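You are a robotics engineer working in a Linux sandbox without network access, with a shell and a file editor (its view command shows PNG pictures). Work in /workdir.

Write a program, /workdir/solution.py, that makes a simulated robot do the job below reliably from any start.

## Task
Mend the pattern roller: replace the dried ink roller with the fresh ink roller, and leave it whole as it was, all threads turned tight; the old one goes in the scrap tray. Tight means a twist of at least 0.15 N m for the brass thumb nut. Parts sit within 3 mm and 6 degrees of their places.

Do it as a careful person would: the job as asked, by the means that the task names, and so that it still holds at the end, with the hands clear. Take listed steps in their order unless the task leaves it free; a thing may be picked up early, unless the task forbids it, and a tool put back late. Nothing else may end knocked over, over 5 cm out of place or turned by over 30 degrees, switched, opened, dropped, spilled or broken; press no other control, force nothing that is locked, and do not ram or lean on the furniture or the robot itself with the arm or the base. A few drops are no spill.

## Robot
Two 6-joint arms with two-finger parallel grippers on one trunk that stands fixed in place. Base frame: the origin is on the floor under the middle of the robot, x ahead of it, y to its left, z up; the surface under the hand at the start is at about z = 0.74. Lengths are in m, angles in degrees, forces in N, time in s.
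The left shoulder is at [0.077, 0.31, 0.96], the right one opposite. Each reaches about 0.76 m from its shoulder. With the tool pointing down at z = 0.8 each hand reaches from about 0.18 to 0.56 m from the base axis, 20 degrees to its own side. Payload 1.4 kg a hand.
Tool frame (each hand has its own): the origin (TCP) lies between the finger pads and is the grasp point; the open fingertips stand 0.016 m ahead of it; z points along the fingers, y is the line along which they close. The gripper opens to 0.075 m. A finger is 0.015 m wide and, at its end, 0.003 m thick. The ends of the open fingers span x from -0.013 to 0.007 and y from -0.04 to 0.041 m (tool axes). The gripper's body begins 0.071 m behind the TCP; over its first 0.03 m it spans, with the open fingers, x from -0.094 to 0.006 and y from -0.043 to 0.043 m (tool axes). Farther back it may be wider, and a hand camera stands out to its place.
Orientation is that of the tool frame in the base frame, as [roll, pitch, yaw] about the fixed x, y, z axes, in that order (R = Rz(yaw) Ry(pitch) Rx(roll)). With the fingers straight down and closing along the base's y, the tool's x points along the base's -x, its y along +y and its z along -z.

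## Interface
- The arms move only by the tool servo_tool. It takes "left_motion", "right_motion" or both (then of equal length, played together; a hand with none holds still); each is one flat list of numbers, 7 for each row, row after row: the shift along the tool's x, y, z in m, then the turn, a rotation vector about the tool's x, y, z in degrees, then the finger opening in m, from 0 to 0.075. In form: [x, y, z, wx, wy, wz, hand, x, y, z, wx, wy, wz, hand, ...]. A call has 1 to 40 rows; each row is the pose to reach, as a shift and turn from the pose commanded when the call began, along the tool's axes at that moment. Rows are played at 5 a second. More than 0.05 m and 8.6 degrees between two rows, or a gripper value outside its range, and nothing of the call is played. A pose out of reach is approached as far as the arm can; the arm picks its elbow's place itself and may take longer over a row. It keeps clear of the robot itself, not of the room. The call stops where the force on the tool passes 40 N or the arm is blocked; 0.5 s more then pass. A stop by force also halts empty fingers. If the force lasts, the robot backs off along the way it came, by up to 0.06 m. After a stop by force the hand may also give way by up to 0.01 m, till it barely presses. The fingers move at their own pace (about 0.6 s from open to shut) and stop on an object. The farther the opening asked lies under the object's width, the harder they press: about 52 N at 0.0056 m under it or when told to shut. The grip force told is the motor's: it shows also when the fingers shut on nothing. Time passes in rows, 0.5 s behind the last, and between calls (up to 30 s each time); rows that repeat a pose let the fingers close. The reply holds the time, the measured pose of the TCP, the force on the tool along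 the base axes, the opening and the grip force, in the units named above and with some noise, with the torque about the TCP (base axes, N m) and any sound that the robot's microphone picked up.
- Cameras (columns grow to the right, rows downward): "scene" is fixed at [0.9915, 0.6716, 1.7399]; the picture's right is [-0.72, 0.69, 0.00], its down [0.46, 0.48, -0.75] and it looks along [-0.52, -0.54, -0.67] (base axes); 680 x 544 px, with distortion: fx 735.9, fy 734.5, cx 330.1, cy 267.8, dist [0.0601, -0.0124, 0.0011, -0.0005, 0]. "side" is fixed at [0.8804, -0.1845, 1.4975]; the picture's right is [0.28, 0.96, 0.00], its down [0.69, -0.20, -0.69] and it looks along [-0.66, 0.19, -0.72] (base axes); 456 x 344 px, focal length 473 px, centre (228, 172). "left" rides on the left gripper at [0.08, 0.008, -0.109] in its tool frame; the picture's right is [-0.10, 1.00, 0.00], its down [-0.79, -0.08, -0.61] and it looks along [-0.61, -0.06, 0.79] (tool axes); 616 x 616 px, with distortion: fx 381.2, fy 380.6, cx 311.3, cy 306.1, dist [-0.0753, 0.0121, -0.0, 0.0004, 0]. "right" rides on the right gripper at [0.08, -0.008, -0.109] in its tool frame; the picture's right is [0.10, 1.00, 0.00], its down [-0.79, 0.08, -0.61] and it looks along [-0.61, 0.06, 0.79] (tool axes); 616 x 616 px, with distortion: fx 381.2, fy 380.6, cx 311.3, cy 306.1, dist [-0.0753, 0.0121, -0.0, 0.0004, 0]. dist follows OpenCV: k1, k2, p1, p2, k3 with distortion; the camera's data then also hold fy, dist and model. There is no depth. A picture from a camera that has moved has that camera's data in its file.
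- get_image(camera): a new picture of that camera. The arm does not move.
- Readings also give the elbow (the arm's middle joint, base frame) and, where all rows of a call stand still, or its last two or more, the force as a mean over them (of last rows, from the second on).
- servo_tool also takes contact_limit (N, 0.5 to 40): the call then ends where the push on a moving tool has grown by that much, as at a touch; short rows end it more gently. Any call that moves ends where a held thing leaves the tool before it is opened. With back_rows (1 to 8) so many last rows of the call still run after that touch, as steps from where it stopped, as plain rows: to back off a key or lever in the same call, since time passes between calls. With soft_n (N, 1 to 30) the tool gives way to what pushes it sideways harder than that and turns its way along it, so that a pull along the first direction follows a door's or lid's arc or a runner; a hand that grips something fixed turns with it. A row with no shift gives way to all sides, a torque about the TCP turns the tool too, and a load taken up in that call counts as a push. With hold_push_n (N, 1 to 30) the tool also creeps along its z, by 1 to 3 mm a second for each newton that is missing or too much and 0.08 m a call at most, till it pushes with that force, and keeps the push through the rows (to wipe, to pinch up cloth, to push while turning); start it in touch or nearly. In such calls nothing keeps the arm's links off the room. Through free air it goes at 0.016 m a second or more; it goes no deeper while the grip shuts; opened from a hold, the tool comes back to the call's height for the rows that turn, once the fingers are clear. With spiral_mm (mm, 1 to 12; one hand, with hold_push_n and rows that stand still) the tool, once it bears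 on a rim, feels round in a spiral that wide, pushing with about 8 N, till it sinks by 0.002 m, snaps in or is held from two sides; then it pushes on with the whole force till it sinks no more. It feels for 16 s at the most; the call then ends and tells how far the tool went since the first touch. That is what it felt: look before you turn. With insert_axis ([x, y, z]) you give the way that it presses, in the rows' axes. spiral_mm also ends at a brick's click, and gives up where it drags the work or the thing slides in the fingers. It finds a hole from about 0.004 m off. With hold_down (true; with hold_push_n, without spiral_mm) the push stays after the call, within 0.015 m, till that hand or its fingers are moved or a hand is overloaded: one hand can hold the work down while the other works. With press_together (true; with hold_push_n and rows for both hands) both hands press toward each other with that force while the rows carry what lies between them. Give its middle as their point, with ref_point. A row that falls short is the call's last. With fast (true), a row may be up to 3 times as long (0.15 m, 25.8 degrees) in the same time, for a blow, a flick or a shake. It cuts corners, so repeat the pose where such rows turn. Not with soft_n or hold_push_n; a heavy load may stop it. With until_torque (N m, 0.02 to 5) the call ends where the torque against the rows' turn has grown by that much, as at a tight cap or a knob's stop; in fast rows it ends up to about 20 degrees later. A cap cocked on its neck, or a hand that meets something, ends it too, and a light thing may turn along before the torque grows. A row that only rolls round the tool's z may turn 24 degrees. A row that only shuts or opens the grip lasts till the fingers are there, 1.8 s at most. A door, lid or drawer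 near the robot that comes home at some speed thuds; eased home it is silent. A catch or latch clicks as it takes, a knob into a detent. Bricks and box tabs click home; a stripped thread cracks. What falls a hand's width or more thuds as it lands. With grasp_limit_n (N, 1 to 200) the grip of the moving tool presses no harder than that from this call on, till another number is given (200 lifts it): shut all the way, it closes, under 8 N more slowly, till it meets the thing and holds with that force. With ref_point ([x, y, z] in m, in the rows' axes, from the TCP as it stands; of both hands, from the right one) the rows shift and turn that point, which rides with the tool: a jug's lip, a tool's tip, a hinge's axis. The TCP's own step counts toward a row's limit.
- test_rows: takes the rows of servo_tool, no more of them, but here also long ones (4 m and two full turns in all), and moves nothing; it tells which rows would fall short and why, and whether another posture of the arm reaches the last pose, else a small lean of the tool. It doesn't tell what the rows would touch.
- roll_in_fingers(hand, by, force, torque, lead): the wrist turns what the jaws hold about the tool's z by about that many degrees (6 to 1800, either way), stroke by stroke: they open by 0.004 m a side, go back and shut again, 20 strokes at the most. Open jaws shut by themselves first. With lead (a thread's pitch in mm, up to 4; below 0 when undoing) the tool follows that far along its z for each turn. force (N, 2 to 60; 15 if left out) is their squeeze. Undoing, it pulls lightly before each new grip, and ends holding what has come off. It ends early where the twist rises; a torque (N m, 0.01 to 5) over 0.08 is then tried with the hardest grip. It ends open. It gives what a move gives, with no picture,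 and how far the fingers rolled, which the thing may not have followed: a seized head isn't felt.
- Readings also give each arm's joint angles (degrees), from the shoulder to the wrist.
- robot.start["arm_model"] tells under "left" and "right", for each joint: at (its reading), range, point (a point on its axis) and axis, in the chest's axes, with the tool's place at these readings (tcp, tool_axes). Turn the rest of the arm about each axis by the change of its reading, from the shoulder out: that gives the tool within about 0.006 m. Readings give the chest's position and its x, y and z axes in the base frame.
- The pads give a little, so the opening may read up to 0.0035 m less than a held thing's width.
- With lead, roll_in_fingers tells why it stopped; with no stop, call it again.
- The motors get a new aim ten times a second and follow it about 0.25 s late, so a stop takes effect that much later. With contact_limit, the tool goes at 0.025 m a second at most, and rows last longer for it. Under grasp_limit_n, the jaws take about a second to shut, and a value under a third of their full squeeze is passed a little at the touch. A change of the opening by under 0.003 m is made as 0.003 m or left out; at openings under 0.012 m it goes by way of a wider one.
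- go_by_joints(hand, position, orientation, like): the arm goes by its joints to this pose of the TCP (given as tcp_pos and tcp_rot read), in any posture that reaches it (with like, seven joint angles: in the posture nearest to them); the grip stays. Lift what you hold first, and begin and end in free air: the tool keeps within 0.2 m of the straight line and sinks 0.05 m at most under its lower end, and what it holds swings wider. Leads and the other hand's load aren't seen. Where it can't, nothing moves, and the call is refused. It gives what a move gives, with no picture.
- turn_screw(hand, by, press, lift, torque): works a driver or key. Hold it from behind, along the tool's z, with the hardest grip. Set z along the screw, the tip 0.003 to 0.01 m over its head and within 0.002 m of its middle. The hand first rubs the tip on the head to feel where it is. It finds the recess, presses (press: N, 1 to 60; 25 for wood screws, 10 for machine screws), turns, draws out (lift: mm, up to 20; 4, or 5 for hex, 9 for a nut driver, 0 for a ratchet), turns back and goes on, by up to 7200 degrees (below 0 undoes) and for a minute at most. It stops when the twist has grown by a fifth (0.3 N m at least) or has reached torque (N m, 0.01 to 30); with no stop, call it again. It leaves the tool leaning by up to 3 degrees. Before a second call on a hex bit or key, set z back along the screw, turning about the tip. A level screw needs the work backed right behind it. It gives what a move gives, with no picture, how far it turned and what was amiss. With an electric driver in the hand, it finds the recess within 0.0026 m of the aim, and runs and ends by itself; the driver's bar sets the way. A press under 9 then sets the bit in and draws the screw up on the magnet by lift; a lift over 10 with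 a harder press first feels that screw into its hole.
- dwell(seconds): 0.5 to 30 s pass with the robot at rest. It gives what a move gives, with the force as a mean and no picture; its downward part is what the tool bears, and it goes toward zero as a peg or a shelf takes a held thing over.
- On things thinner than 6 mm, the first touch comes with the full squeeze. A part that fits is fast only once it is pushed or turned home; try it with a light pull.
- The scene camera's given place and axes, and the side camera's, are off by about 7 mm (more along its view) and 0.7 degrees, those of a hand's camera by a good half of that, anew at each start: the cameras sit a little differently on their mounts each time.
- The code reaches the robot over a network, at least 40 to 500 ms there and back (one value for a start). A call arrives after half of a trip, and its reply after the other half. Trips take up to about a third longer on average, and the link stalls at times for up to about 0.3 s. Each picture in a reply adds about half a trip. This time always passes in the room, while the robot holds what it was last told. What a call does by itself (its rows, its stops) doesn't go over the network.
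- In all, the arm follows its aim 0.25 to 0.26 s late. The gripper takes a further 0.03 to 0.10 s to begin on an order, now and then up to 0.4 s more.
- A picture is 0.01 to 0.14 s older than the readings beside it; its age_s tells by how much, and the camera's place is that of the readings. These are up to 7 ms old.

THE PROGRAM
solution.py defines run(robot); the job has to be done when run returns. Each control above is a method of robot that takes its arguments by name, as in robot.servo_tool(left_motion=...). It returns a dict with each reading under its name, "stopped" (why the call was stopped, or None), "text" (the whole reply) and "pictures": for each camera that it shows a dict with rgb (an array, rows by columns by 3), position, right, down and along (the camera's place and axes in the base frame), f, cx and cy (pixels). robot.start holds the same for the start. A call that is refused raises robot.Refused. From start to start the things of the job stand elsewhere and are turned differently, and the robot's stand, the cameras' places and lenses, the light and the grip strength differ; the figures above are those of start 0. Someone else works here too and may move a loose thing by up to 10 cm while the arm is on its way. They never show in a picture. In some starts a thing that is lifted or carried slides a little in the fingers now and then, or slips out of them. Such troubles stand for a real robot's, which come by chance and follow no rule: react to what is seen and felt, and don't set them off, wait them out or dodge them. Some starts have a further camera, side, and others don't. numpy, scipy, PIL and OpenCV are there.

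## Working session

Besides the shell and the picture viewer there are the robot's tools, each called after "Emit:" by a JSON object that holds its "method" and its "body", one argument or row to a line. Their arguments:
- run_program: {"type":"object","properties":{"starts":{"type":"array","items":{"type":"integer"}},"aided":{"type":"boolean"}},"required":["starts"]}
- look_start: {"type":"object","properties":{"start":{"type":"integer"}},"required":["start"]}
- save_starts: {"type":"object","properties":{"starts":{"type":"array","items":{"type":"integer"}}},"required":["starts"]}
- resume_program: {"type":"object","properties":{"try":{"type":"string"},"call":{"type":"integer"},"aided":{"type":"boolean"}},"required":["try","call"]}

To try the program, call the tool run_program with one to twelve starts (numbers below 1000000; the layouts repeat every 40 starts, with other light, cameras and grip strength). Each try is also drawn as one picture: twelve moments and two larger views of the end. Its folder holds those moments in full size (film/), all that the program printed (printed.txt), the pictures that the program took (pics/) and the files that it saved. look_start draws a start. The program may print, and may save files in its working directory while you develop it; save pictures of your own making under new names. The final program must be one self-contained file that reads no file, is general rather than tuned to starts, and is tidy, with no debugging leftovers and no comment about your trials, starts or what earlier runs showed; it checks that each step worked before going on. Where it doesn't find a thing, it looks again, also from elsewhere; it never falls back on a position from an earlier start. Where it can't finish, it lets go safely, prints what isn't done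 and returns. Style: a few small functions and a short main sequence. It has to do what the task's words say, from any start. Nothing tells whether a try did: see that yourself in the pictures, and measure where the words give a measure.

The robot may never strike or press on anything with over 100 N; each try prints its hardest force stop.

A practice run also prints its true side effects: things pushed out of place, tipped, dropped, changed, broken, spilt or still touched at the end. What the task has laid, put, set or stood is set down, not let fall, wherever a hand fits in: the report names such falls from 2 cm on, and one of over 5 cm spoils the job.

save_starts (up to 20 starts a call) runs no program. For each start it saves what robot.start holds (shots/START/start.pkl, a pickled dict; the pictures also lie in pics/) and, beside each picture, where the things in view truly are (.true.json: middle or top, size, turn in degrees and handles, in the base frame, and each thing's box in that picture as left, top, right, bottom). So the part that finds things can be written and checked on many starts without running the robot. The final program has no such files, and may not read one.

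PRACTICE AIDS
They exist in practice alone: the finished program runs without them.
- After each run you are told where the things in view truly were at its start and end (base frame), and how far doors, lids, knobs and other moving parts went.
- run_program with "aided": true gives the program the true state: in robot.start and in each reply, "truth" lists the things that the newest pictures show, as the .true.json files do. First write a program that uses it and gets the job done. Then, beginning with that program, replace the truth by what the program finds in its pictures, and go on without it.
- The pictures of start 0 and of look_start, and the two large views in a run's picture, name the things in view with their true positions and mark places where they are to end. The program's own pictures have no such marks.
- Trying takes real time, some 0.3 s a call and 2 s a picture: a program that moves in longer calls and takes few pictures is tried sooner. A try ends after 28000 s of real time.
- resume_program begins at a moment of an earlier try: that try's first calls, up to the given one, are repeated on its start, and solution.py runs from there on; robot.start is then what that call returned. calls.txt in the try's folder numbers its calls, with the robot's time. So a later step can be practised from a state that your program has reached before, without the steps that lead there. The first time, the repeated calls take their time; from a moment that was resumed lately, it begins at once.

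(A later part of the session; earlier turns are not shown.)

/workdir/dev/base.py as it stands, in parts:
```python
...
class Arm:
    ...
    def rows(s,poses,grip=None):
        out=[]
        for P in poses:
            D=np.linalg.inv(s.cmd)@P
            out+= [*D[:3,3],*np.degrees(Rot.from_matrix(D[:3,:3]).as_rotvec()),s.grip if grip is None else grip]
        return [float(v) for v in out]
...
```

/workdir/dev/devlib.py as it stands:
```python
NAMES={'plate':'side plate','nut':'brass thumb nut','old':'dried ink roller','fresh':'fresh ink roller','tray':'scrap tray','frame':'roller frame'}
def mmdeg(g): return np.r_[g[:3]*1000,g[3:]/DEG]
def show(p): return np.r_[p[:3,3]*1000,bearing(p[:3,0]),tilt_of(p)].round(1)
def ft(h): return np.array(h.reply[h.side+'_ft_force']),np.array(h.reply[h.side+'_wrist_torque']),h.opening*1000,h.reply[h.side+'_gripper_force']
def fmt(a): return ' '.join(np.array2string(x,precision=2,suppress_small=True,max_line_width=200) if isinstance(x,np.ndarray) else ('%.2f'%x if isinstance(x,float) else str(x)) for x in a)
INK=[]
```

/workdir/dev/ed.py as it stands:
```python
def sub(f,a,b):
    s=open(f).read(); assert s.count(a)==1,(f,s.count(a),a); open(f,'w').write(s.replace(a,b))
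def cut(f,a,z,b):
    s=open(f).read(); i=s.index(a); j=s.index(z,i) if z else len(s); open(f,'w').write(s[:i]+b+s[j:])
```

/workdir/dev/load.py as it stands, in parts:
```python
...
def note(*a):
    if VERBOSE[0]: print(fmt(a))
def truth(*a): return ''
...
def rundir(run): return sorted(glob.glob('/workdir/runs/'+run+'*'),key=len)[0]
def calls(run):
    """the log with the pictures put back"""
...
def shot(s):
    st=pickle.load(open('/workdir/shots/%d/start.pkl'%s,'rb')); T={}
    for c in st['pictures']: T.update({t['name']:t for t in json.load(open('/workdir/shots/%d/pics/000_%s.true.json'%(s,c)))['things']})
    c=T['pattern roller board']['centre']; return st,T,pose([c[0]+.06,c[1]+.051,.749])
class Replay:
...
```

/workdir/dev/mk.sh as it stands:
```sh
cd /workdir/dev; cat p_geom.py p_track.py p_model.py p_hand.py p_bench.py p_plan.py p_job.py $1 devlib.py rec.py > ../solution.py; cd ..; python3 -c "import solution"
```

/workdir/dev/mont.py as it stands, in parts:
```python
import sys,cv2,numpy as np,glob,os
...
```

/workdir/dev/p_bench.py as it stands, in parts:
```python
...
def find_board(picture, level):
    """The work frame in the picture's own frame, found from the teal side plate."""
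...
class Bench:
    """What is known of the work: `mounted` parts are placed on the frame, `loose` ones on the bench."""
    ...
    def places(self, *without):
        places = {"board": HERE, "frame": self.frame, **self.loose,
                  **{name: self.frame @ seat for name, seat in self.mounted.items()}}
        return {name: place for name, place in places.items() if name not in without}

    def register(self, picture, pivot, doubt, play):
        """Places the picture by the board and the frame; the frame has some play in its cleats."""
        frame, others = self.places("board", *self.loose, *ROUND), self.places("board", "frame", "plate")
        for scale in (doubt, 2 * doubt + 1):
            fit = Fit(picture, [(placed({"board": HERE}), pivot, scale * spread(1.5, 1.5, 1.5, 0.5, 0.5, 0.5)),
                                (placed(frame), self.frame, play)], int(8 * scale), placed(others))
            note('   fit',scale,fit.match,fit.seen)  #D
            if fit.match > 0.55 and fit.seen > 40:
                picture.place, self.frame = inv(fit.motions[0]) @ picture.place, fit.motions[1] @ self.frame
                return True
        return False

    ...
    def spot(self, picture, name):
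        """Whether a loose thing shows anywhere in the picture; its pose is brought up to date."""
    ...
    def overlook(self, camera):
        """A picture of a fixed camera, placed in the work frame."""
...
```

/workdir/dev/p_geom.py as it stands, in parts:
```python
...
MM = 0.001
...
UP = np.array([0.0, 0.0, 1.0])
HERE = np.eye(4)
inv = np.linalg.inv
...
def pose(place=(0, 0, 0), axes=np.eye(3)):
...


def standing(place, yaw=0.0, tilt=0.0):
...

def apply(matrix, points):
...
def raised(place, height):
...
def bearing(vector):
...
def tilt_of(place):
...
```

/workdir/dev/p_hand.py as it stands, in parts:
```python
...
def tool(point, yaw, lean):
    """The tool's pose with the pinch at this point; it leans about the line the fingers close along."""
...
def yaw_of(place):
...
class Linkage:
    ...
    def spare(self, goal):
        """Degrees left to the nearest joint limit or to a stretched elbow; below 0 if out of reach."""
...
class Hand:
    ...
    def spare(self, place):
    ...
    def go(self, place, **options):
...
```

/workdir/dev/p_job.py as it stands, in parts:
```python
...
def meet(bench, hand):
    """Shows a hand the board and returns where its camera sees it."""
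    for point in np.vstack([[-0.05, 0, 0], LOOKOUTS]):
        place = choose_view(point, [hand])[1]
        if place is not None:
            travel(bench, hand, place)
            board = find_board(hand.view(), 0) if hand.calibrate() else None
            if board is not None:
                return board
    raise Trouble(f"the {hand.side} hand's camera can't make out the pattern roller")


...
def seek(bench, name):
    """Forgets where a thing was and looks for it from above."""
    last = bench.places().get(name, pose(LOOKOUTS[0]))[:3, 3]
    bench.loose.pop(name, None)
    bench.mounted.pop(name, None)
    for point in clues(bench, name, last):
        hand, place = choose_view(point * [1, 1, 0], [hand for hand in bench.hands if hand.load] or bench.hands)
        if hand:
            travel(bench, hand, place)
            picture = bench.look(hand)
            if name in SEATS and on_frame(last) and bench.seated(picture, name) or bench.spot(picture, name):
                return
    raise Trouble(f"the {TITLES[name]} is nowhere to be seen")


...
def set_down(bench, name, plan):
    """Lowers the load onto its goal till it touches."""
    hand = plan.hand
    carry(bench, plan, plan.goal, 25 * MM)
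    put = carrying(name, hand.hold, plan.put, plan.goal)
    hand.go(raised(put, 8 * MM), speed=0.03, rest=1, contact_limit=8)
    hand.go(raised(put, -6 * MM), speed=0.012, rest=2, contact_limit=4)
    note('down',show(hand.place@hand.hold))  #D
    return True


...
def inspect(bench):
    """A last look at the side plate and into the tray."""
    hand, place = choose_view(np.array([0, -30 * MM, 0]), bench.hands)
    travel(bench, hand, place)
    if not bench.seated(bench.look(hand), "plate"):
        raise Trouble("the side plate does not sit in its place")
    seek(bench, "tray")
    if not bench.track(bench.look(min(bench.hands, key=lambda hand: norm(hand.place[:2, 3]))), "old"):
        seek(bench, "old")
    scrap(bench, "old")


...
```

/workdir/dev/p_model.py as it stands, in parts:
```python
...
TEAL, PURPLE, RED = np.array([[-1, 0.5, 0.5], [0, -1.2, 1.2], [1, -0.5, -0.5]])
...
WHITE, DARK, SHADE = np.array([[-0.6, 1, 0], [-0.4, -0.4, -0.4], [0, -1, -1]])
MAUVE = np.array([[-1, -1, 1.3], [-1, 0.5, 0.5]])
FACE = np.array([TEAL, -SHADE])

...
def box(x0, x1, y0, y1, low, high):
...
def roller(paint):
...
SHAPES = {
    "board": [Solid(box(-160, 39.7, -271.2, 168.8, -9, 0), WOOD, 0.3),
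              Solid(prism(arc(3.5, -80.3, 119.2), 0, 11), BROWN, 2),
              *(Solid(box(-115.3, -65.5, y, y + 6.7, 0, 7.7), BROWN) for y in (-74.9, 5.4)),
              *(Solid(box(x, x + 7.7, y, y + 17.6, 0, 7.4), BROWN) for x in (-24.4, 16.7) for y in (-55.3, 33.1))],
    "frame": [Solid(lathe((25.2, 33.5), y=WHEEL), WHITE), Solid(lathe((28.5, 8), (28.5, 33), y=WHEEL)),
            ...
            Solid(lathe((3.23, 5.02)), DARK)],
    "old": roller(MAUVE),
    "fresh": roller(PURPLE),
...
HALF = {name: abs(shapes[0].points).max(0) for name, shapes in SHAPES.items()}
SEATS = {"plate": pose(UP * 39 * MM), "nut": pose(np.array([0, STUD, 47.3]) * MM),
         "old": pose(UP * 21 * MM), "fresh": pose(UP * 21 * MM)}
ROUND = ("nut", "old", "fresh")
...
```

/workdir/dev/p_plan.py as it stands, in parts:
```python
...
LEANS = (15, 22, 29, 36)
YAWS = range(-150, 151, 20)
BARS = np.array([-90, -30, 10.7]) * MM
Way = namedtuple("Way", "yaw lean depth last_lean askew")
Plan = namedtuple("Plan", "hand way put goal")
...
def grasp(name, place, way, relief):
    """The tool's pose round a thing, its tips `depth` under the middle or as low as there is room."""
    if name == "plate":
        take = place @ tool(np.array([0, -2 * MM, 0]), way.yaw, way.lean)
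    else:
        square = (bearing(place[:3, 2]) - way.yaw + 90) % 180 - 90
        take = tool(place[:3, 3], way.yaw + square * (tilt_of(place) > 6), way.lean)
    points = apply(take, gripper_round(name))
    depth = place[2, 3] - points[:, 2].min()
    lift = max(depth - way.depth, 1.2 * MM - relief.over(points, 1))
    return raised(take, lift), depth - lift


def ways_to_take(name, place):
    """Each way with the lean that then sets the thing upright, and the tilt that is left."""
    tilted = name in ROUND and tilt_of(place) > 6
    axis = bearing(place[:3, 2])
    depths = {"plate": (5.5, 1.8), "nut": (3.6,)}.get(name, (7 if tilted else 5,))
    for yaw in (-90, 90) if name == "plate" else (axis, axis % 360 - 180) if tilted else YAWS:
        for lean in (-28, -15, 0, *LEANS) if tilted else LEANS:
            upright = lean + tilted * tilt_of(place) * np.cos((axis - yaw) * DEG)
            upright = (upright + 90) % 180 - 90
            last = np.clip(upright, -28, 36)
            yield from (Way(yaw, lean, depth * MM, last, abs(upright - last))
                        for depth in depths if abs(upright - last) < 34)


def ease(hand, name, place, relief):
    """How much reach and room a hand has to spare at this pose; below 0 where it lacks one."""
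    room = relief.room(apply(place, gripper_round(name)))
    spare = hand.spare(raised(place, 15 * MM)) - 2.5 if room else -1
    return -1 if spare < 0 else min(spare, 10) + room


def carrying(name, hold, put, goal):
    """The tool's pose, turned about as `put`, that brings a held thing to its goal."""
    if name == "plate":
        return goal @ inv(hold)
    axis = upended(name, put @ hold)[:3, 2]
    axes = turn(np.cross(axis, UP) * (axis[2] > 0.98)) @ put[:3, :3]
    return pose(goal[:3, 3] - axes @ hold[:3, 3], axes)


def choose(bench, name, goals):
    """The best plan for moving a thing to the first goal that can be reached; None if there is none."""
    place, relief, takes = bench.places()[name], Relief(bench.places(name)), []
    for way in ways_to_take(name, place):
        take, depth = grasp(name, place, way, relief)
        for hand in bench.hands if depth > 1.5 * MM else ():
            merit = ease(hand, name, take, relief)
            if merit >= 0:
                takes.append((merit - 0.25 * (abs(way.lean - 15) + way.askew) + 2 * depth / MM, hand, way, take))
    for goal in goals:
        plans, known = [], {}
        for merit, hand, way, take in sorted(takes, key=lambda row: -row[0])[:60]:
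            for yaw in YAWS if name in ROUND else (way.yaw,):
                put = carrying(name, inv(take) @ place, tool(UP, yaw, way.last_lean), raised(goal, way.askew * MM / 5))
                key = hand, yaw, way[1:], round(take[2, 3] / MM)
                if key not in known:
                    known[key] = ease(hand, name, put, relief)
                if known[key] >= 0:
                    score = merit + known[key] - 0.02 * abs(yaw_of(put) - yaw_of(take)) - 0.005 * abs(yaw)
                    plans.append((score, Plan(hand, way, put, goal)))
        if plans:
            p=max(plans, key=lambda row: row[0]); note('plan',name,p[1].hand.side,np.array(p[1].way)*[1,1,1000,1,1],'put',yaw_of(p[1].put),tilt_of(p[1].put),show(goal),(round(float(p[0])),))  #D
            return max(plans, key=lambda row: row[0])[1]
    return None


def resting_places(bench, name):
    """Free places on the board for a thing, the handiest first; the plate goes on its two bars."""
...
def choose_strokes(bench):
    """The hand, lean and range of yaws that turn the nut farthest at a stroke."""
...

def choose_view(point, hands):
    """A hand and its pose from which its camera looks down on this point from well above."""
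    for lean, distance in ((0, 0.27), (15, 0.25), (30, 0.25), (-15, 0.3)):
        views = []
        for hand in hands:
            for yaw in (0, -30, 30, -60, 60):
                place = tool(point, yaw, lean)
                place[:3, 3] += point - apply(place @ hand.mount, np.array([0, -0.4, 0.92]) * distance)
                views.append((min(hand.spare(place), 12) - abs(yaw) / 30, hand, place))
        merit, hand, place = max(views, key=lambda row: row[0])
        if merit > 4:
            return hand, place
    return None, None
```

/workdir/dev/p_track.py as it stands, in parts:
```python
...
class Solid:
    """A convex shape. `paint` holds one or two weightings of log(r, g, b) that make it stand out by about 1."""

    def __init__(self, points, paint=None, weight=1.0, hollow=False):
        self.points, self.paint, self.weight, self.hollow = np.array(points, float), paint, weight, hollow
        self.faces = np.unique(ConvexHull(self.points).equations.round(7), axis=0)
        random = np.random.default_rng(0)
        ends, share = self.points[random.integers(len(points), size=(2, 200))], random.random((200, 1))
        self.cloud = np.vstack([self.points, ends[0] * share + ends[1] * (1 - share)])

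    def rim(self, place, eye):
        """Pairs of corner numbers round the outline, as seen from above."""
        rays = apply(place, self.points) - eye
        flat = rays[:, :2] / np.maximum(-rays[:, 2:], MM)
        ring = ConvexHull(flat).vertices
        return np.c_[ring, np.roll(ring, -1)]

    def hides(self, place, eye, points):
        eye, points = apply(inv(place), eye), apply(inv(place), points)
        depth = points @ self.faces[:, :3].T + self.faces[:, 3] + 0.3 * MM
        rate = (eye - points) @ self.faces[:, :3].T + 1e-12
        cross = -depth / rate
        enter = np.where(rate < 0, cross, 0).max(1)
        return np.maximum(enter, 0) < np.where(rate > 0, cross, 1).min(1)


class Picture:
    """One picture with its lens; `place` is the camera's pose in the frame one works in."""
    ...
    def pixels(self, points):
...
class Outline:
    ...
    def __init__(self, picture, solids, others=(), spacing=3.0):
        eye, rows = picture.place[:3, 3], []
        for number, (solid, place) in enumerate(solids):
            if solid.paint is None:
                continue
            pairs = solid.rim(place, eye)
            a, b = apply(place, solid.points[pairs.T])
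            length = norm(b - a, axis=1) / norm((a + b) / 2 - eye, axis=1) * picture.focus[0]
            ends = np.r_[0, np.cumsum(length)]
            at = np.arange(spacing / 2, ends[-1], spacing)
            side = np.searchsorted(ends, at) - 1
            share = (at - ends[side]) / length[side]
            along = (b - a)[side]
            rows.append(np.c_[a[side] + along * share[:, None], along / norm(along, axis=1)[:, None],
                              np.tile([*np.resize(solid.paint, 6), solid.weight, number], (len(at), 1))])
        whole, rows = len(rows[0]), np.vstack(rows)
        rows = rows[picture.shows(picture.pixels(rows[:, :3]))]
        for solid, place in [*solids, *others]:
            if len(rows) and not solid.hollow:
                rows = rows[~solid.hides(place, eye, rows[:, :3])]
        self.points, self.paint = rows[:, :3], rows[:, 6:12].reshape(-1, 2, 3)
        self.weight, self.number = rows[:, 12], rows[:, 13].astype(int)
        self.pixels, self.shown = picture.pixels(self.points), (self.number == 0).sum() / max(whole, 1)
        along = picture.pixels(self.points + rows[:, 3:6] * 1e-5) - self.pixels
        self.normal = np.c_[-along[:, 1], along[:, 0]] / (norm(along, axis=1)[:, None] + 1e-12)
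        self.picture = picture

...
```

View /workdir/v/m.png

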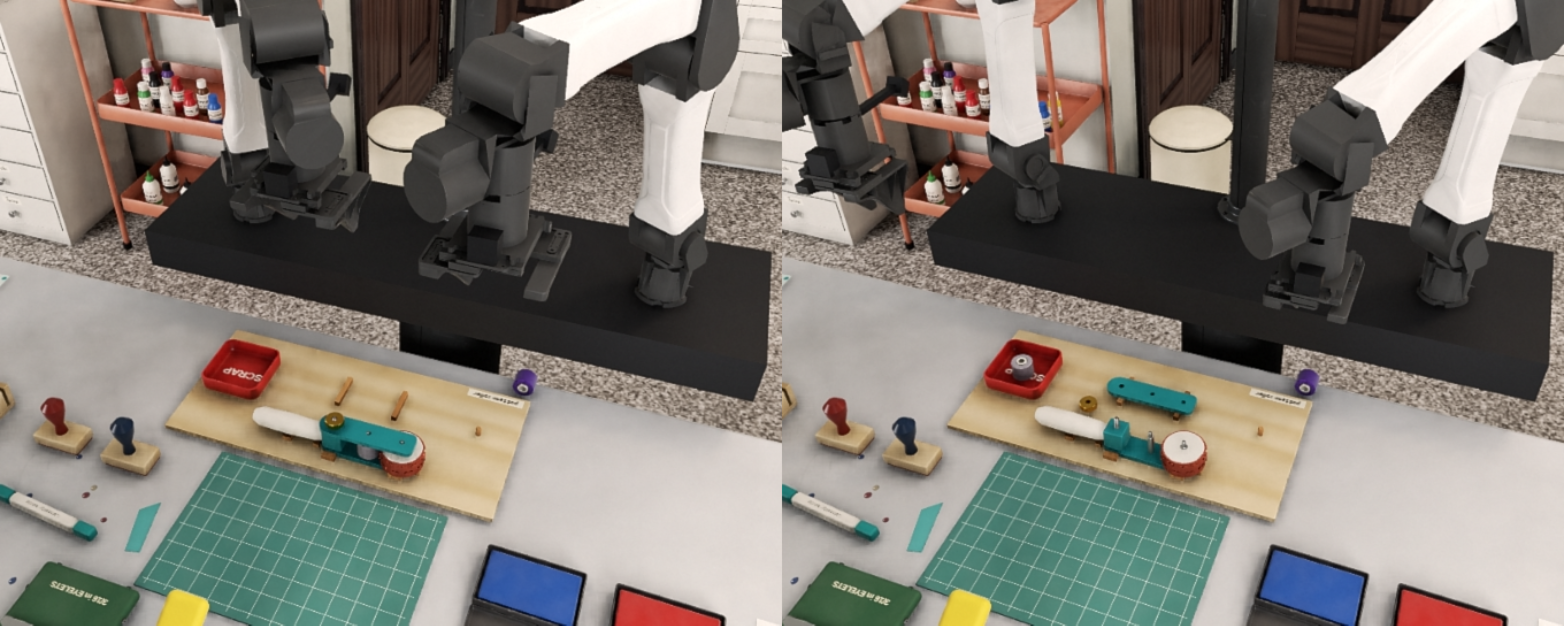

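```bash
cd /workdir/dev; python3 - <<'EOF'
from load import *
from scipy.optimize import least_squares
st,T,W=shot(23); p=Picture(st['pictures']['scene']); w=find_board(p,.749); p.place=W@inv(w)@p.place
px=np.array([[767,362],[757,397],[147,232],[153,264]])/1.15
def f(v): x,y,z1,z0=v; return (p.pixels(np.array([[x,y,z1],[x,y,z0],[x,-y,z1],[x,-y,z0]]))-px).ravel()
r=least_squares(f,[.16,.44,.92,.86]); print(r.x.round(4)*1000,r.fun)
K=pickle.load(open(rundir('016_start23')+'/kept.pkl','rb'))
for k in K:
    if k['call'] in(204,206,222): print(k['call'],(k['work']@k['cam'])[:3,3]*1000,(k['work']@k['read'])[:3,3]*1000,yaw_of(k['read']),tilt_of(k['read']))
for s in (0,5,9,23,27,31): st,T,W=shot(s); print(s,st['chest position'],T['pattern roller board']['centre'],T['fresh ink roller']['centre'],T['fresh ink roller']['yaw'],T['fresh ink roller']['tilt'])
L=calls('016_start23'); print(L[202][2]['text'][:900])
EOF
```

```text
[150.2 439.  849.9 790.6] [ 0.93  2.13 -1.75  1.28 -0.13 -1.89  1.09 -2.35]
204 [ 56.22 151.72 858.09] [192.9 115.3 826.5] -3.2091283680452745 32.37294093233523
206 [ 108.43  186.57 1016.15] [201.5 157.2 916.2] 2.3901811894041214 2.828139867442701
222 [ 110.58  126.77 1013.35] [204.9 101.1 914.3] 3.441296786134925 1.6999569921200104
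0 [-0.0, 0.0, 0.9599] [0.41, -0.05, 0.75] [0.47, 0.123, 0.762] -54.0 0
5 [-0.0, -0.0001, 0.9601] [0.36, 0.1, 0.75] [0.32, 0.228, 0.762] -81.0 0
9 [0.0, 0.0, 0.96] [0.31, 0.05, 0.75] [0.315, 0.143, 0.762] 91.0 0
23 [-0.0, 0.0001, 0.9601] [0.31, -0.05, 0.75] [0.184, 0.156, 0.755] 89.0 90
27 [0.0001, -0.0001, 0.96] [0.41, 0.0, 0.75] [0.284, 0.129, 0.755] -94.0 90
31 [-0.0, 0.0, 0.96] [0.36, 0.0, 0.75] [0.486, 0.184, 0.754] -95.0 90
clock: 404.4
left_tcp_pos: [0.1929, 0.1153, 0.8266]
left_tcp_rot: [-177.7, 32.3, 177.6]
left_ft_force: [-0.3, -1.3, -0.2]
left_wrist_torque: [-0.03, -0.03, 0.02]
left_opening: 0.0432
left_gripper_force: 0.0
left_joint angles: [65.1, -9.7, 0.0, 152.7, 18.6, 117.1, 57.5]
left_elbow: [0.05, 0.322, 1.2199]
left hand out of reach, approached as far as the arm can: row 13 (row 13: the arm would meet the robot's body; short by 0.01 m and 2.0 degrees)
right_tcp_pos: [0.2573, -0.4115, 0.9731]
right_tcp_rot: [-179.8, 2.5, -177.5]
right_ft_force: [-0.3, 0.7, 0.5]
right_wrist_torque: [0.0, 0.0, 0.02]
right_opening: 0.0414
right_gripper_force: 0.1
right_joint angles: [-25.0, -3.6, 0.0, 109.3, 72.0, 89.1, -27.5]
right_elbow: [0.0631, -0.3011, 1.2228]
left joints allow a turn about the tool's z of: [0.0, 0.0]
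chest position: [-0.0, 0.0001, 0.9601]
chest axes: [[1.0, 0.0, 0.0], [0.0, 1.0, 0.0], [0.0, 0.
```

```bash
cd /workdir/dev; python3 - <<'EOF'
from ed import *
f='p_track.py'
sub(f,'holds one or two weightings','holds up to three weightings')
sub(f,'np.resize(solid.paint, 6)','np.resize(solid.paint, 9)')
sub(f,'rows[:, 6:12].reshape(-1, 2, 3)','rows[:, 6:15].reshape(-1, 3, 3)')
sub(f,'rows[:, 12], rows[:, 13].astype(int)','rows[:, 15], rows[:, 16].astype(int)')
f='p_model.py'
sub(f,'''MAUVE = np.array([[-1, -1, 1.3], [-1, 0.5, 0.5]])
FACE = np.array([TEAL, -SHADE])''','''MAUVE, FACE = np.array([[-1, -1, 1.3], TEAL, -TEAL]), np.array([TEAL, -SHADE])''')
sub(f,'''    "old": roller(MAUVE),''','''    "trunk": [Solid(box(-150, 153, -440, 440, -170, -110))],
    "old": roller(MAUVE),''')
f='p_bench.py'
sub(f,'''        places = {"board": HERE, "frame": self.frame, **self.loose,
                  **{name: self.frame @ seat for name, seat in self.mounted.items()}}''','''        places = {"board": HERE, "frame": self.frame, "trunk": inv(self.work) @ pose(self.robot.start["chest position"]),
                  **self.loose, **{name: self.frame @ seat for name, seat in self.mounted.items()}}''')
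sub(f,'self.places("board", *self.loose, *ROUND), self','self.places("board", "trunk", *self.loose, *ROUND), self')
f='p_plan.py'
cut(f,'def ways_to_take','def ease','''def ways_to_take(name, place):
    """Each way with the lean that then sets the thing upright, and the tilt that is left."""
    if name == "plate":
        return [Way(yaw, lean, depth * MM, along * MM, lean, 0)
                for yaw in (-90, 90) for lean in LEANS for depth in (5.5, 1.8) for along in (-2, -24, 22)]
    if tilt_of(place) < 6:
        return [Way(yaw, lean, (3.6 if name == "nut" else 5) * MM, 0, lean, 0) for yaw in YAWS for lean in LEANS]
    ways, axis = [], bearing(place[:3, 2])
    for yaw, tilt in ((axis, tilt_of(place)), (axis % 360 - 180, -tilt_of(place))):
        for lean in (-28, -15, 0, *LEANS):
            upright = (lean + tilt + 90) % 180 - 90
            last = np.clip(upright, -28, 36)
            ways.append(Way(yaw, lean, 7 * MM, 0, *((last, abs(upright - last)) if abs(upright - last) < 34 else (lean, 90))))
    return ways


''')
sub(f,'"yaw lean depth last_lean askew"','"yaw lean depth along last_lean askew"')
sub(f,'np.array([0, -2 * MM, 0])','np.array([0, way.along, 0])')
sub(f,'''    return pose(goal[:3, 3] - axes @ hold[:3, 3], axes)
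''','''    place = pose(goal[:3, 3] - axes @ hold[:3, 3], axes)
    return raised(place, goal[2, 3] - HALF[name][2] - apply(place @ hold, SHAPES[name][0].points)[:, 2].min())
''')
sub(f,'''takes.append((merit - 0.25 * (abs(way.lean - 15) + way.askew) + 2 * depth / MM, hand, way, take))''',
'''merit += (2 * depth - abs(way.along) / 2) / MM - (abs(way.lean - 15) + way.askew) / 4
                takes.append((merit, hand, way, take))''')
sub(f,'raised(goal, way.askew * MM / 5))','goal)')
sub(f,'np.array(p[1].way)*[1,1,1000,1,1]','np.array(p[1].way)*[1,1,1000,1000,1,1]')
cut(f,'def choose_view',None,'''def choose_view(bench, point, hands):
    """A hand and its pose from which its camera looks down on this point from well above."""
    trunk, patch = bench.places()["trunk"], point + box(-25, 25, -25, 25, -9, 0)
    for lean, distance in ((0, 0.27), (15, 0.25), (30, 0.25), (-15, 0.3)):
        views = []
        for hand in hands:
            for yaw in range(-90, 91, 30):
                place = tool(point, yaw, lean)
                place[:3, 3] += point - apply(place @ hand.mount, np.array([0, -0.4, 0.92]) * distance)
                hidden = SHAPES["trunk"][0].hides(trunk, (place @ hand.mount)[:3, 3], patch).any()
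                views.append((min(hand.spare(place), 12) - abs(yaw) / 30 - 10 * hidden, hand, place))
        merit, hand, place = max(views, key=lambda row: row[0])
        if merit > 4:
            return hand, place
    return None, None


''')
f='p_job.py'
sub(f,'choose_view(point, [hand])','choose_view(bench, point, [hand])')
sub(f,'choose_view(point * [1, 1, 0], [hand','choose_view(bench, point * [1, 1, 0], [hand')
sub(f,'choose_view(np.array','choose_view(bench, np.array')
sub(f,'''    hand.go(raised(put, -6 * MM), speed=0.012, rest=2, contact_limit=4)
    note('down',show(hand.place@hand.hold))  #D
''','''    for push in (4, 6, 9):
        hand.go(raised(put, -6 * MM), speed=0.012, rest=2, contact_limit=push)
        note('down',show(hand.place@hand.hold),(hand.place - put)[2, 3]*1000,truth(bench,name))  #D
        if (hand.place - put)[2, 3] < 3 * MM:
            break
''')
EOF
cat t15.py
```

```text
from load import *
LOG=[]
import load; load.note=lambda *a: LOG.append(fmt(a))
for s in [0,1,8,13,15,18,29,30,35,36][int(sys.argv[1])::2]:
    st,T,W=shot(s); t0=time.time(); LOG.clear()
    b=Bench(Replay(st)); b.work=W; b.hands=[Hand(b.robot,x,W) for x in('left','right')]
    f=T['fresh ink roller']; t=T['scrap tray']
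    b.loose={'fresh':standing(apply(inv(W),f['centre']),f['yaw'],f['tilt']),'tray':standing(apply(inv(W),t['centre']),t['yaw'])}
    o=[]
    def mv(n,goals):
        p=choose(b,n,goals)
        if p is None: o.append(n+':NONE'); return
        b.mounted.pop(n,0); b.loose[n]=p.goal; o.append('%s:%s%d/%d>%d/%d%s%s'%(n[0],p.hand.side[0],p.way.yaw,p.way.lean,round(yaw_of(p.put)),round(tilt_of(p.put)),'@%d,%d,%d'%tuple(p.goal[:3,3]*1000) if len(goals)>1 else '',LOG[-1].split()[-1]))
    h,l,(a,c)=choose_strokes(b); o.append('%s%d:%d..%d'%(h.side[0],l,a,c))
    b.mounted['nut']=raised(SEATS['nut'],.006)
    mv('nut',resting_places(b,'nut')); mv('plate',resting_places(b,'plate')); mv('old',[pose(b.loose['tray'][:3,3]+UP*.005)])
    if f['tilt']>6: mv('fresh',resting_places(b,'fresh'))
    mv('fresh',[SEATS['fresh']]); mv('plate',[SEATS['plate']]); mv('nut',[raised(SEATS['nut'],.006)])
    o.append(str([choose_view(b,np.array([-.05,0,0]),[h])[0] is not None for h in b.hands]))
    print(s,' '.join(o),'%.0fs'%(time.time()-t0),flush=True)
```

```bash
cd /workdir/dev; cat > t15.py <<'EOF'
from load import *
LOG=[]
import load; load.note=lambda *a: LOG.append(fmt(a))
for s in map(int,sys.argv[1:]):
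    st,T,W=shot(s); t0=time.time(); LOG.clear()
    b=Bench(Replay(st)); b.work=W; b.robot.get_image=lambda camera:st; pic=b.overlook('scene'); o=[]
    for n in('fresh','tray'):
        if not b.spot(pic,n): o.append(n+' UNSEEN'); t=T[NAMES[n]]; b.loose[n]=standing(apply(inv(W),t['centre']),t['yaw']+90,t['tilt'])
    def mv(n,goals):
        p=choose(b,n,goals)
        if p is None: o.append(n+':NONE'); return
        b.mounted.pop(n,0); b.loose[n]=p.goal; o.append('%s:%s%d/%d>%d/%d%s%s%s'%(n[0],p.hand.side[0],p.way.yaw,p.way.lean,round(yaw_of(p.put)),p.way.last_lean,'@%d,%d'%tuple(p.goal[:2,3]*1000) if len(goals)>1 else '','a%d'%p.way.askew if p.way.askew else '',LOG[-1].split()[-1].replace(',','')))
    h,l,(a,c)=choose_strokes(b); o.append('%s%d:%d..%d'%(h.side[0],l,a,c))
    b.mounted['nut']=raised(SEATS['nut'],.006)
    mv('nut',resting_places(b,'nut')); mv('plate',resting_places(b,'plate')); mv('old',[pose(b.loose['tray'][:3,3]+UP*.005)])
    if tilt_of(b.loose['fresh'])>6: mv('fresh',resting_places(b,'fresh'))
    mv('fresh',[SEATS['fresh']]); mv('plate',[SEATS['plate']]); mv('nut',[raised(SEATS['nut'],.006)])
    o.append(''.join('yn'[choose_view(b,np.array([-.05,0,0]),[h])[0] is None] for h in b.hands))
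    print(s,' '.join(o),'%.0fs'%(time.time()-t0),flush=True)
EOF
export OMP_NUM_THREADS=1 OPENBLAS_NUM_THREADS=1
python3 t15.py 23 27 31 15 18 35 9 >o1 & python3 t15.py 13 21 29 30 36 6 8 > o2; wait; cat o1 o2
```

```text
23 r15:-65..115 n:l-10/15>-10/15@-50,-110(43) p:l-90/15>-90/15@-90,-30(44) o:r90/22>90/22(44) f:l3/-28>-50/36@-60,70a23(32) f:l-90/15>-90/15(46) p:l-90/15>-90/15(39) n:l-10/15>-10/15(43) yy 12s
27 l15:-115..65 n:l-10/15>-10/15@-50,-110(43) p:l-90/15>-90/15@-90,-30(44) o:r90/22>90/22(43) f:l3/-28>10/36@-60,70a24(33) f:l-90/15>-90/15(46) p:l-90/15>-90/15(39) n:l-10/15>-10/15(43) yy 11s
31 l15:-115..65 n:l-10/15>-10/15@-50,-110(43) p:l-90/15>-90/15@-90,-30(44) o:l-90/22>-90/22(44) f:l1/36>70/-28@-60,70a27(36) f:l-90/15>-90/15(46) p:l-90/15>-90/15(39) n:l-10/15>-10/15(43) yy 12s
15 fresh UNSEEN l15:-110..50 n:l-30/15>-30/15@-50,-110(43) p:l-90/15>-90/15@-90,-30(44) o:l-90/29>-90/29(42) f:l96/29>90/-28@-60,70a33(38) f:l-90/15>-90/15(46) p:l-90/15>-90/15(39) n:l-30/15>-30/15(43) yy 11s
18 l15:-120..60 n:l-10/15>-10/15@-50,-110(43) p:l-90/15>-90/15@-90,-30(44) o:l-90/15>-90/15(43) f:l0/0>10/30@-40,100(46) f:l-90/15>-90/15(46) p:l-90/15>-90/15(39) n:l-10/15>-10/15(43) yy 10s
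35 fresh UNSEEN tray UNSEEN l29:-100..30 n:l-10/22>-10/22@-50,-110(41) p:l-90/22>-90/22@-90,-30(42) o:l-90/36>-70/36(40) f:l-79/15>-90/-9@-60,70(49) f:l-90/22>-90/22(44) p:l-90/22>-90/22(37) n:l-10/22>-10/22(41) yy 13s
9 l15:-115..65 n:l-10/15>-10/15@-50,-110(43) p:l-90/15>-90/15@-90,-30(44) o:l-90/15>-90/15(46) f:l10/15>-90/15(44) p:l-90/15>-90/15(39) n:l-10/15>-10/15(43) yy 9s
13 l15:-110..50 n:l-30/15>-30/15@-50,-110(43) p:l-90/15>-90/15@-98,-30(37) o:l-90/29>-90/29(42) f:l10/15>-90/15(44) p:l-90/15>-90/15(39) n:l-30/15>-30/15(43) yy 11s
21 l29:-100..30 n:l-10/22>-10/22@-60,60(41) p:l-90/22>-90/22@-90,-19(42) o:l-90/36>-70/36(40) f:l-90/22>-90/22(44) p:l-90/22>-90/22(37) n:l-10/22>-10/22(41) yy 12s
29 l15:-110..70 n:l-10/15>-10/15@-50,-110(43) p:l-90/15>-90/15@-140,-30(38) o:l-90/15>-90/15(46) f:l-90/15>-90/15(46) p:l-90/15>-90/15(38) n:l-10/15>-10/15(43) yy 11s
30 l15:-110..50 n:l-30/15>-30/15@-50,-110(43) p:l-90/15>-90/15@-140,-30(38) o:l-90/29>-90/29(42) f:l-90/15>-90/15(46) p:l-90/15>-90/15(38) n:l-30/15>-30/15(43) yy 11s
36 l29:-100..30 n:l-10/22>-10/22@-50,-110(41) p:r90/36>90/36@-90,-19(19) o:l-90/36>-70/36(40) f:l-10/22>-90/22(39) p:l-90/22>-90/22(37) n:l-10/22>-10/22(41) yy 10s
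6 l29:-100..30 n:l-10/22>-10/22@-50,-110(41) p:l-90/22>-90/22@-90,-30(42) o:l-90/36>-70/36(40) f:l-90/22>-90/22(44) p:l-90/22>-90/22(37) n:l-10/22>-10/22(41) yy 11s
8 l15:-115..65 n:l-10/15>-10/15@-50,-110(43) p:l-90/15>-90/15@-140,-30(38) o:l-90/15>-90/15(46) f:l-90/15>-90/15(46) p:l-90/15>-90/15(38) n:l-10/15>-10/15(43) yy 11s
```

```bash
cd /workdir; sh dev/mk.sh
```

```text
(no output)
```

Emit:
{"method": "run_program", "body": {
  "starts": [23,27,31,15],
  "aided": true
}}

```text
start 23: the program ran to its end; ended at 1147 s after 560 calls; force stops 0; side effects: none; picture: runs/017_start23/film.png
truly, at the start (base frame, m): stamp wheel middle [0.37, 0.045, 0.77], turned -90.0 degrees; fresh ink roller middle [0.184, 0.156, 0.755], turned 89.0 degrees; side plate middle [0.37, -0.001, 0.788], turned -90.0 degrees; brass thumb nut middle [0.37, -0.043, 0.796], turned -90.0 degrees; dried ink roller middle [0.37, 0.001, 0.77], turned -90.0 degrees; roller scrap top [0.295, -0.215, 0.753], turned -90.0 degrees; pattern roller board middle [0.31, -0.05, 0.75], turned -90.0 degrees; roller frame middle [0.37, -0.047, 0.775], turned -90.0 degrees; scrap tray middle [0.295, -0.215, 0.761], turned -90.0 degrees; ink pad middle [0.52, 0.23, 0.748], turned -90.0 degrees; word stamp middle [0.47, -0.28, 0.777], turned -90.0 degrees; craft mat middle [0.52, -0.03, 0.741], turned -90.0 degrees; ink pad middle [0.52, 0.37, 0.748], turned -90.0 degrees; card offcut middle [0.55, -0.215, 0.741], turned -168.0 degrees; word stamp middle [0.47, -0.38, 0.777], turned -90.0 degrees
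truly, at the end (base frame, m): stamp wheel middle [0.371, 0.044, 0.77], turned -89.0 degrees; fresh ink roller middle [0.371, 0.0, 0.77], turned 123.0 degrees; side plate middle [0.371, -0.002, 0.788], turned -91.0 degrees; brass thumb nut middle [0.37, -0.044, 0.796], turned 56.0 degrees; dried ink roller middle [0.298, -0.217, 0.766], turned -91.0 degrees; roller scrap top [0.295, -0.215, 0.753], turned -90.0 degrees; chipboard tag middle [0.445, -0.52, 0.8], turned -90.0 degrees; chipboard tag middle [0.467, -0.52, 0.8], turned -90.0 degrees; scrap tray middle [0.295, -0.215, 0.761], turned -90.0 degrees; word stamp middle [0.47, -0.38, 0.777], turned -90.0 degrees; chipboard tag middle [0.489, -0.52, 0.8], turned -90.0 degrees; tag rack middle [0.48, -0.52, 0.759], turned -90.0 degrees; chipboard tag middle [0.515, -0.52, 0.8], turned -90.0 degrees; word stamp middle [0.47, -0.28, 0.777], turned -90.0 degrees; ink pad middle [0.52, 0.37, 0.748], turned -90.0 degrees; note card middle [0.467, 0.52, 0.741], turned -90.0 degrees
truly, parts that move: tag punch lever turns from 0 (shut) to 26 (open) degrees: -0 at the start, -0 to -0 on the way, -0 at the end
The fresh roller slipped out of the fingers.
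The thumb nut bears a twist of 0.30 N m.
The pattern roller is mended and the dried roller lies in the scrap tray.

start 27: the program ran to its end; ended at 815 s after 438 calls; force stops 0; side effects: none; picture: runs/017_start27/film.png
truly, at the start (base frame, m): stamp wheel middle [0.47, 0.095, 0.77], turned -90.0 degrees; fresh ink roller middle [0.284, 0.129, 0.755], turned -94.0 degrees; side plate middle [0.47, 0.049, 0.788], turned -90.0 degrees; brass thumb nut middle [0.47, 0.007, 0.796], turned -90.0 degrees; dried ink roller middle [0.47, 0.051, 0.77], turned -90.0 degrees; roller scrap top [0.395, -0.165, 0.753], turned -90.0 degrees; scrap tray middle [0.395, -0.165, 0.761], turned -90.0 degrees; pattern roller board middle [0.41, 0.0, 0.75], turned -90.0 degrees; roller frame middle [0.47, 0.003, 0.775], turned -90.0 degrees; ink pad middle [0.62, 0.28, 0.748], turned -90.0 degrees; word stamp middle [0.57, -0.23, 0.777], turned -90.0 degrees; craft mat middle [0.62, 0.02, 0.741], turned -90.0 degrees; word stamp middle [0.57, -0.33, 0.777], turned -90.0 degrees; ink pad middle [0.62, 0.42, 0.748], turned -90.0 degrees; card offcut middle [0.65, -0.165, 0.741], turned -168.0 degrees
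truly, at the end (base frame, m): stamp wheel middle [0.47, 0.095, 0.77], turned -89.0 degrees; fresh ink roller middle [0.47, 0.052, 0.77], turned -84.0 degrees; side plate middle [0.47, 0.05, 0.788], turned -91.0 degrees; brass thumb nut middle [0.47, 0.007, 0.796], turned 64.0 degrees; dried ink roller middle [0.394, -0.166, 0.766], turned -90.0 degrees; roller scrap top [0.395, -0.165, 0.753], turned -90.0 degrees; chipboard tag middle [0.544, -0.47, 0.8], turned -90.0 degrees; scrap tray middle [0.395, -0.165, 0.761], turned -90.0 degrees; chipboard tag middle [0.566, -0.47, 0.8], turned -90.0 degrees; chipboard tag middle [0.588, -0.47, 0.8], turned -90.0 degrees; word stamp middle [0.57, -0.33, 0.777], turned -90.0 degrees; tag rack middle [0.58, -0.47, 0.759], turned -90.0 degrees; chipboard tag middle [0.615, -0.47, 0.8], turned -90.0 degrees; glitter jar middle [0.42, 0.71, 0.768], turned -80.0 degrees; word stamp middle [0.57, -0.23, 0.777], turned -90.0 degrees; ink pad middle [0.62, 0.42, 0.748], turned -90.0 degrees
truly, parts that move: tag punch lever turns from 0 (shut) to 26 (open) degrees: -0 at the start, -0 to -0 on the way, -0 at the end
The thumb nut bears a twist of 0.28 N m.
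The pattern roller is mended and the dried roller lies in the scrap tray.

start 31: the program ran to its end; ended at 953 s after 441 calls; force stops 0; side effects: none; picture: runs/017_start31/film.png
truly, at the start (base frame, m): stamp wheel middle [0.42, 0.095, 0.77], turned -90.0 degrees; fresh ink roller middle [0.486, 0.184, 0.754], turned -95.0 degrees; side plate middle [0.42, 0.049, 0.788], turned -90.0 degrees; brass thumb nut middle [0.42, 0.007, 0.796], turned -90.0 degrees; dried ink roller middle [0.42, 0.051, 0.77], turned -90.0 degrees; roller scrap top [0.345, -0.165, 0.753], turned -90.0 degrees; scrap tray middle [0.345, -0.165, 0.761], turned -90.0 degrees; pattern roller board middle [0.36, 0.0, 0.75], turned -90.0 degrees; roller frame middle [0.42, 0.003, 0.775], turned -90.0 degrees; word stamp middle [0.52, -0.23, 0.777], turned -90.0 degrees; ink pad middle [0.57, 0.28, 0.748], turned -90.0 degrees; craft mat middle [0.57, 0.02, 0.741], turned -90.0 degrees; card offcut middle [0.6, -0.165, 0.741], turned -168.0 degrees; word stamp middle [0.52, -0.33, 0.777], turned -90.0 degrees
truly, at the end (base frame, m): stamp wheel middle [0.421, 0.095, 0.77], turned -91.0 degrees; fresh ink roller middle [0.42, 0.051, 0.77], turned 25.0 degrees; side plate middle [0.42, 0.049, 0.788], turned -91.0 degrees; brass thumb nut middle [0.42, 0.007, 0.796], turned 66.0 degrees; dried ink roller middle [0.345, -0.165, 0.766], turned -69.0 degrees; roller scrap top [0.345, -0.165, 0.753], turned -90.0 degrees; chipboard tag middle [0.495, -0.47, 0.8], turned -90.0 degrees; chipboard tag middle [0.517, -0.47, 0.8], turned -90.0 degrees; scrap tray middle [0.345, -0.165, 0.761], turned -90.0 degrees; chipboard tag middle [0.539, -0.47, 0.8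], turned -90.0 degrees; word stamp middle [0.52, -0.33, 0.777], turned -90.0 degrees; tag rack middle [0.53, -0.47, 0.759], turned -90.0 degrees; chipboard tag middle [0.565, -0.47, 0.8], turned -90.0 degrees; ink pad middle [0.57, 0.42, 0.748], turned -90.0 degrees; word stamp middle [0.52, -0.23, 0.777], turned -90.0 degrees; glitter jar middle [0.37, 0.71, 0.768], turned -80.0 degrees
truly, parts that move: tag punch lever turns from 0 (shut) to 26 (open) degrees: -0 at the start, -0 to -0 on the way, -0 at the end
The thumb nut bears a twist of 0.30 N m.
The pattern roller is mended and the dried roller lies in the scrap tray.

start 15: the program ran to its end; ended at 882 s after 447 calls; force stops 0; side effects: none; picture: runs/017_start15/film.png
truly, at the start (base frame, m): stamp wheel middle [0.52, 0.145, 0.77], turned -90.0 degrees; fresh ink roller middle [0.457, 0.297, 0.754], turned 6.0 degrees; side plate middle [0.52, 0.099, 0.788], turned -90.0 degrees; brass thumb nut middle [0.52, 0.057, 0.796], turned -90.0 degrees; dried ink roller middle [0.52, 0.101, 0.77], turned -90.0 degrees; roller scrap top [0.445, -0.115, 0.753], turned -90.0 degrees; scrap tray middle [0.445, -0.115, 0.761], turned -90.0 degrees; pattern roller board middle [0.46, 0.05, 0.75], turned -90.0 degrees; roller frame middle [0.52, 0.053, 0.775], turned -90.0 degrees; ink pad middle [0.67, 0.33, 0.748], turned -90.0 degrees; word stamp middle [0.62, -0.18, 0.777], turned -90.0 degrees; craft mat middle [0.67, 0.07, 0.741], turned -90.0 degrees
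truly, at the end (base frame, m): stamp wheel middle [0.521, 0.145, 0.77], turned -90.0 degrees; fresh ink roller middle [0.52, 0.101, 0.77], turned -55.0 degrees; side plate middle [0.52, 0.099, 0.788], turned -91.0 degrees; brass thumb nut middle [0.52, 0.057, 0.796], turned -86.0 degrees; dried ink roller middle [0.445, -0.117, 0.766], turned -89.0 degrees; roller scrap top [0.445, -0.115, 0.753], turned -90.0 degrees; chipboard tag middle [0.595, -0.42, 0.8], turned -90.0 degrees; scrap tray middle [0.445, -0.115, 0.761], turned -90.0 degrees; chipboard tag middle [0.617, -0.42, 0.8], turned -90.0 degrees; chipboard tag middle [0.639, -0.42, 0.8], turned -90.0 degrees; tag rack middle [0.63, -0.42, 0.759], turned -90.0 degrees; word stamp middle [0.62, -0.28, 0.777], turned -90.0 degrees; chipboard tag middle [0.665, -0.42, 0.8], turned -90.0 degrees
truly, parts that move: tag punch lever turns from 0 (shut) to 26 (open) degrees: -0 at the start, -0 to -0 on the way, -0 at the end
The thumb nut bears a twist of 0.28 N m.
The pattern roller is mended and the dried roller lies in the scrap tray.
```

```bash
cd /workdir; python3 dev/sum.py 017; grep -h ' down ' runs/017*/notes.txt | cut -c1-110
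```

```text
== 017_start15 447 882s real time 1538.34 | The thumb nut bears a twist of 0.28 N m. The pattern roller is mended and the dried roller lies in the scrap tray.
  spot:tray 15strokes 
  121 nut l[-10. 15. 3.6 0. 15. 0. ] slid(-1.6 -1.3 -1.4)@135 lift5/-0.2 
  146 plate l[-90. 15. 5.5 -2. 15. 0. ] lift1/-0.0 lift4/0.0 lift7/0.1 
  172 old l[-90. 29. 5. 0. 29. 0.] lift1/0.1 lift5/0.0 spot:fresh 
  214 fresh l[-83.29 29. 7. 0. -28. 28.08] slid(-0.7 -0.1 -0.5)@230 SHORT@237['row 17 (row 17: joint 4 at its end (1 is at the shoulder); short by 0.004 m and 4.0 degr spot:fresh 
  239 fresh l[-90. 15. 5. 0. 15. 0.] al2>z-0.18 
  264 plate l[-90. 15. 5.5 -2. 15. 0. ] al2>z-0.14 
  287 nut l[-10. 22. 3.6 0. 22. 0. ] al6>z-0.05 13strokes tight 0.00 0.28 -0.00 spot:tray
== 017_start23 560 1146s real time 1783.54 | The fresh roller slipped out of the fingers. The thumb nut bears a twist of 0.30 N m. The pattern roller is mended and the dried roller lies in the scrap tray.
  spot:tray spot:fresh 15strokes 
  107 nut l[-10. 15. 3.6 0. 15. 0. ] lift1/0.2 slid(1.9 2.0 2.1)@121 lift3/0.3 slid(-1.4 2.2 -1.3)@123 lift5/0.3 
  134 plate r[90. 15. 5.5 -2. 15. 0. ] lift2/0.5 lift7/0.7 
  163 old r[90. 22. 5. 0. 22. 0.] lift1/0.1 lift5/-0.4 
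  193 fresh l[ 3.19 -28. 7. 0. 36. 24.69] 
  199 fresh l[ -1.05 -28. 7. 0. 36. 23.91] SOUND heard thud@214 SHORT@214['stopped in row 9 (left hand): the held thing left the tool; the commanded pose is now th SLIP fresh T(-188,130,6 90/90)@214 spot:fresh 
  220 fresh l[ 0.49 -28. 7. 0. 36. 24.9 ] 
  236 fresh l[ 0.21 0. 7. 0. 0. 90. ] BLIND@239 spot:fresh SHORT@242["row 11 (row 11: the arm would meet the robot's body; short by 0.004 m and 7.0 degrees)"] SHORT@243["row 2 (row 2: the arm would meet the robot's body; short by 0.002 m and 3.0 degrees)"] [ spot:fresh 
  261 fresh l[ -0.26 -28. 7. 0. 36. 30.76] SHORT@263["row 5 (row 5: the arm would meet the robot's body; short by 0.008 m and 0.0 degrees)"] [ 
  277 fresh l[-0.12 0. 7. 0. 0. 90. ] BLIND@280 spot:fresh SHORT@283["row 11 (row 11: the arm would meet the robot's body; short by 0.004 m and 7.0 degrees)"] SHORT@284["row 2 (row 2: the arm would meet the robot's body; short by 0.002 m and 4.0 degrees)"] [ spot:fresh SHORT@288["row 3 (row 3: the arm would meet the robot's body; short by 0.004 m and 7.0 degrees)"] [ SHORT@289["row 2 (row 2: the arm would meet the robot's body; short by 0.003 m and 4.0 degrees)"] [ spot:fresh 
  306 fresh l[ 0.57 -28. 7. 0. 36. 27.74] SHORT@308["row 5 (row 5: the arm would meet the robot's body; short by 0.007 m and 0.0 degrees)"] [ SHORT@310["row 3 (row 3: the arm would meet the robot's body; short by 0.003 m and 0.0 degrees)"] [ 
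  312 fresh l[ 0.14 -28. 7. 0. 36. 23.19] spot:fresh 
  338 fresh l[-90. 15. 5. 0. 15. 0.] al2>z0.03 
  360 plate r[90. 15. 5.5 -2. 15. 0. ] al4>z-0.24 
  391 nut l[-30. 15. 3.6 0. 15. 0. ] al1>z4.92 al1>z0.09 13strokes tight 0.02 0.30 0.11 spot:tray
== 017_start27 438 814s real time 1434.88 | The thumb nut bears a twist of 0.28 N m. The pattern roller is mended and the dried roller lies in the scrap tray.
  spot:tray 15strokes 
  119 nut l[-10. 15. 3.6 0. 15. 0. ] lift1/0.2 lift4/0.3 lift9/0.4 spot:fresh 
  146 plate l[-90. 15. 5.5 -2. 15. 0. ] lift1/-0.3 lift4/-0.4 lift8/-0.3 
  173 old l[-90. 29. 5. 0. 29. 0.] lift0/0.2 lift4/0.0 lift8/-0.0 
  204 fresh l[ -6.4 -28. 7. 0. 36. 22.58] spot:fresh 
  230 fresh l[-90. 15. 5. 0. 15. 0.] al3>z28.07 al2>z28.07 al1>z-0.14 
  267 plate l[-90. 15. 5.5 -2. 15. 0. ] al2>z0.05 
  291 nut l[-10. 15. 3.6 0. 15. 0. ] al3>z0.34 13strokes tight 0.01 0.28 0.08 spot:tray
== 017_start31 441 952s real time 1632.32 | The thumb nut bears a twist of 0.30 N m. The pattern roller is mended and the dried roller lies in the scrap tray.
  spot:fresh spot:tray 15strokes 
  110 nut l[-10. 15. 3.6 0. 15. 0. ] lift3/0.1 lift5/0.1 slid(-0.2 0.1 2.8)@131 spot:fresh 
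  137 plate r[90. 15. 5.5 -2. 15. 0. ] lift2/3.7 
  156 plate r[90. 15. 5.5 -2. 15. 0. ] lift1/2.0 lift4/1.7 lift9/1.9 spot:fresh 
  185 old l[-90. 22. 5. 0. 22. 0.] lift1/-0.2 lift4/-0.2 lift8/-0.3 
  216 fresh l[ -6.57 29. 7. 0. -28. 33.44] spot:fresh 
  241 fresh l[-90. 15. 5. 0. 15. 0.] al2>z28.14 al1>z-0.05 
  267 plate l[-90. 15. 5.5 -2. 15. 0. ] al4>z0.05 
  295 nut l[-10. 15. 3.6 0. 15. 0. ] al4>z-0.6 13strokes tight 0.01 0.30 -0.00 spot:tray
142 301s down [ -51.2 -110.9    6.5    0.6    0.2] 1.51 T(-51,-109,6 -70/1)
168 340s down [-90.  -30.1  11.1  -0.1   0.1] 0.45 T(-89,-32,11 -90/0)
196 384s down [ -75.6 -218.8   26.3    0.8    0.3] 7.84 T(-74,-218,26 -89/1)
197 386s down [ -76.4 -218.3   19.1    0.8    0.1] 0.54 T(-75,-218,19 -89/1)
232 457s down [-59.9  70.3  17.2  50.3  31.7] -0.35 T(-60,69,18 -53/32)
130 282s down [ -50.2 -109.4    5.9  -20.1    0.2] 0.83 T(-49,-109,5 75/0)
159 333s down [-87.8 -33.4  11.1  -0.5   0.6] 0.49 T(-88,-35,11 -90/0)
189 382s down [ -73.2 -217.9   17.5    0.1    0.2] -0.47 T(-72,-217,17 -91/0)
331 679s down [-59.9  70.   17.9 -49.6  26.9] 0.88 T(-61,70,18 124/26)
142 287s down [ -51.3 -109.8    6.8   -0.7    0.3] 1.82 T(-50,-109,6 79/0)
169 327s down [-89.8 -29.9  11.7  -0.1   0.2] 1.02 T(-90,-32,11 -90/0)
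199 370s down [ -76.2 -216.6   21.7   -0.2    0.5] 3.84 T(-77,-216,20 -90/1)
200 373s down [ -75.9 -217.7   18.5   -0.3    0.2] 0.54 T(-76,-217,17 -90/1)
223 412s down [-59.9  70.8  18.2  -9.7  23.8] 1.57 T(-61,70,18 -84/155)
133 314s down [ -51.6 -110.8    5.4    0.6    0.3] 0.43 T(-51,-110,5 83/0)
181 401s down [-88.6 -29.9  11.9  -0.    0.4] 1.23 T(-88,-32,11 -90/0)
212 462s down [ -76.4 -217.4   19.4   20.3    0. ] 0.36 T(-75,-216,18 -69/0)
234 506s down [ -60.9   69.7   18.8 -109.7   32.1] 1.28 T(-60,70,19 20/147)
```

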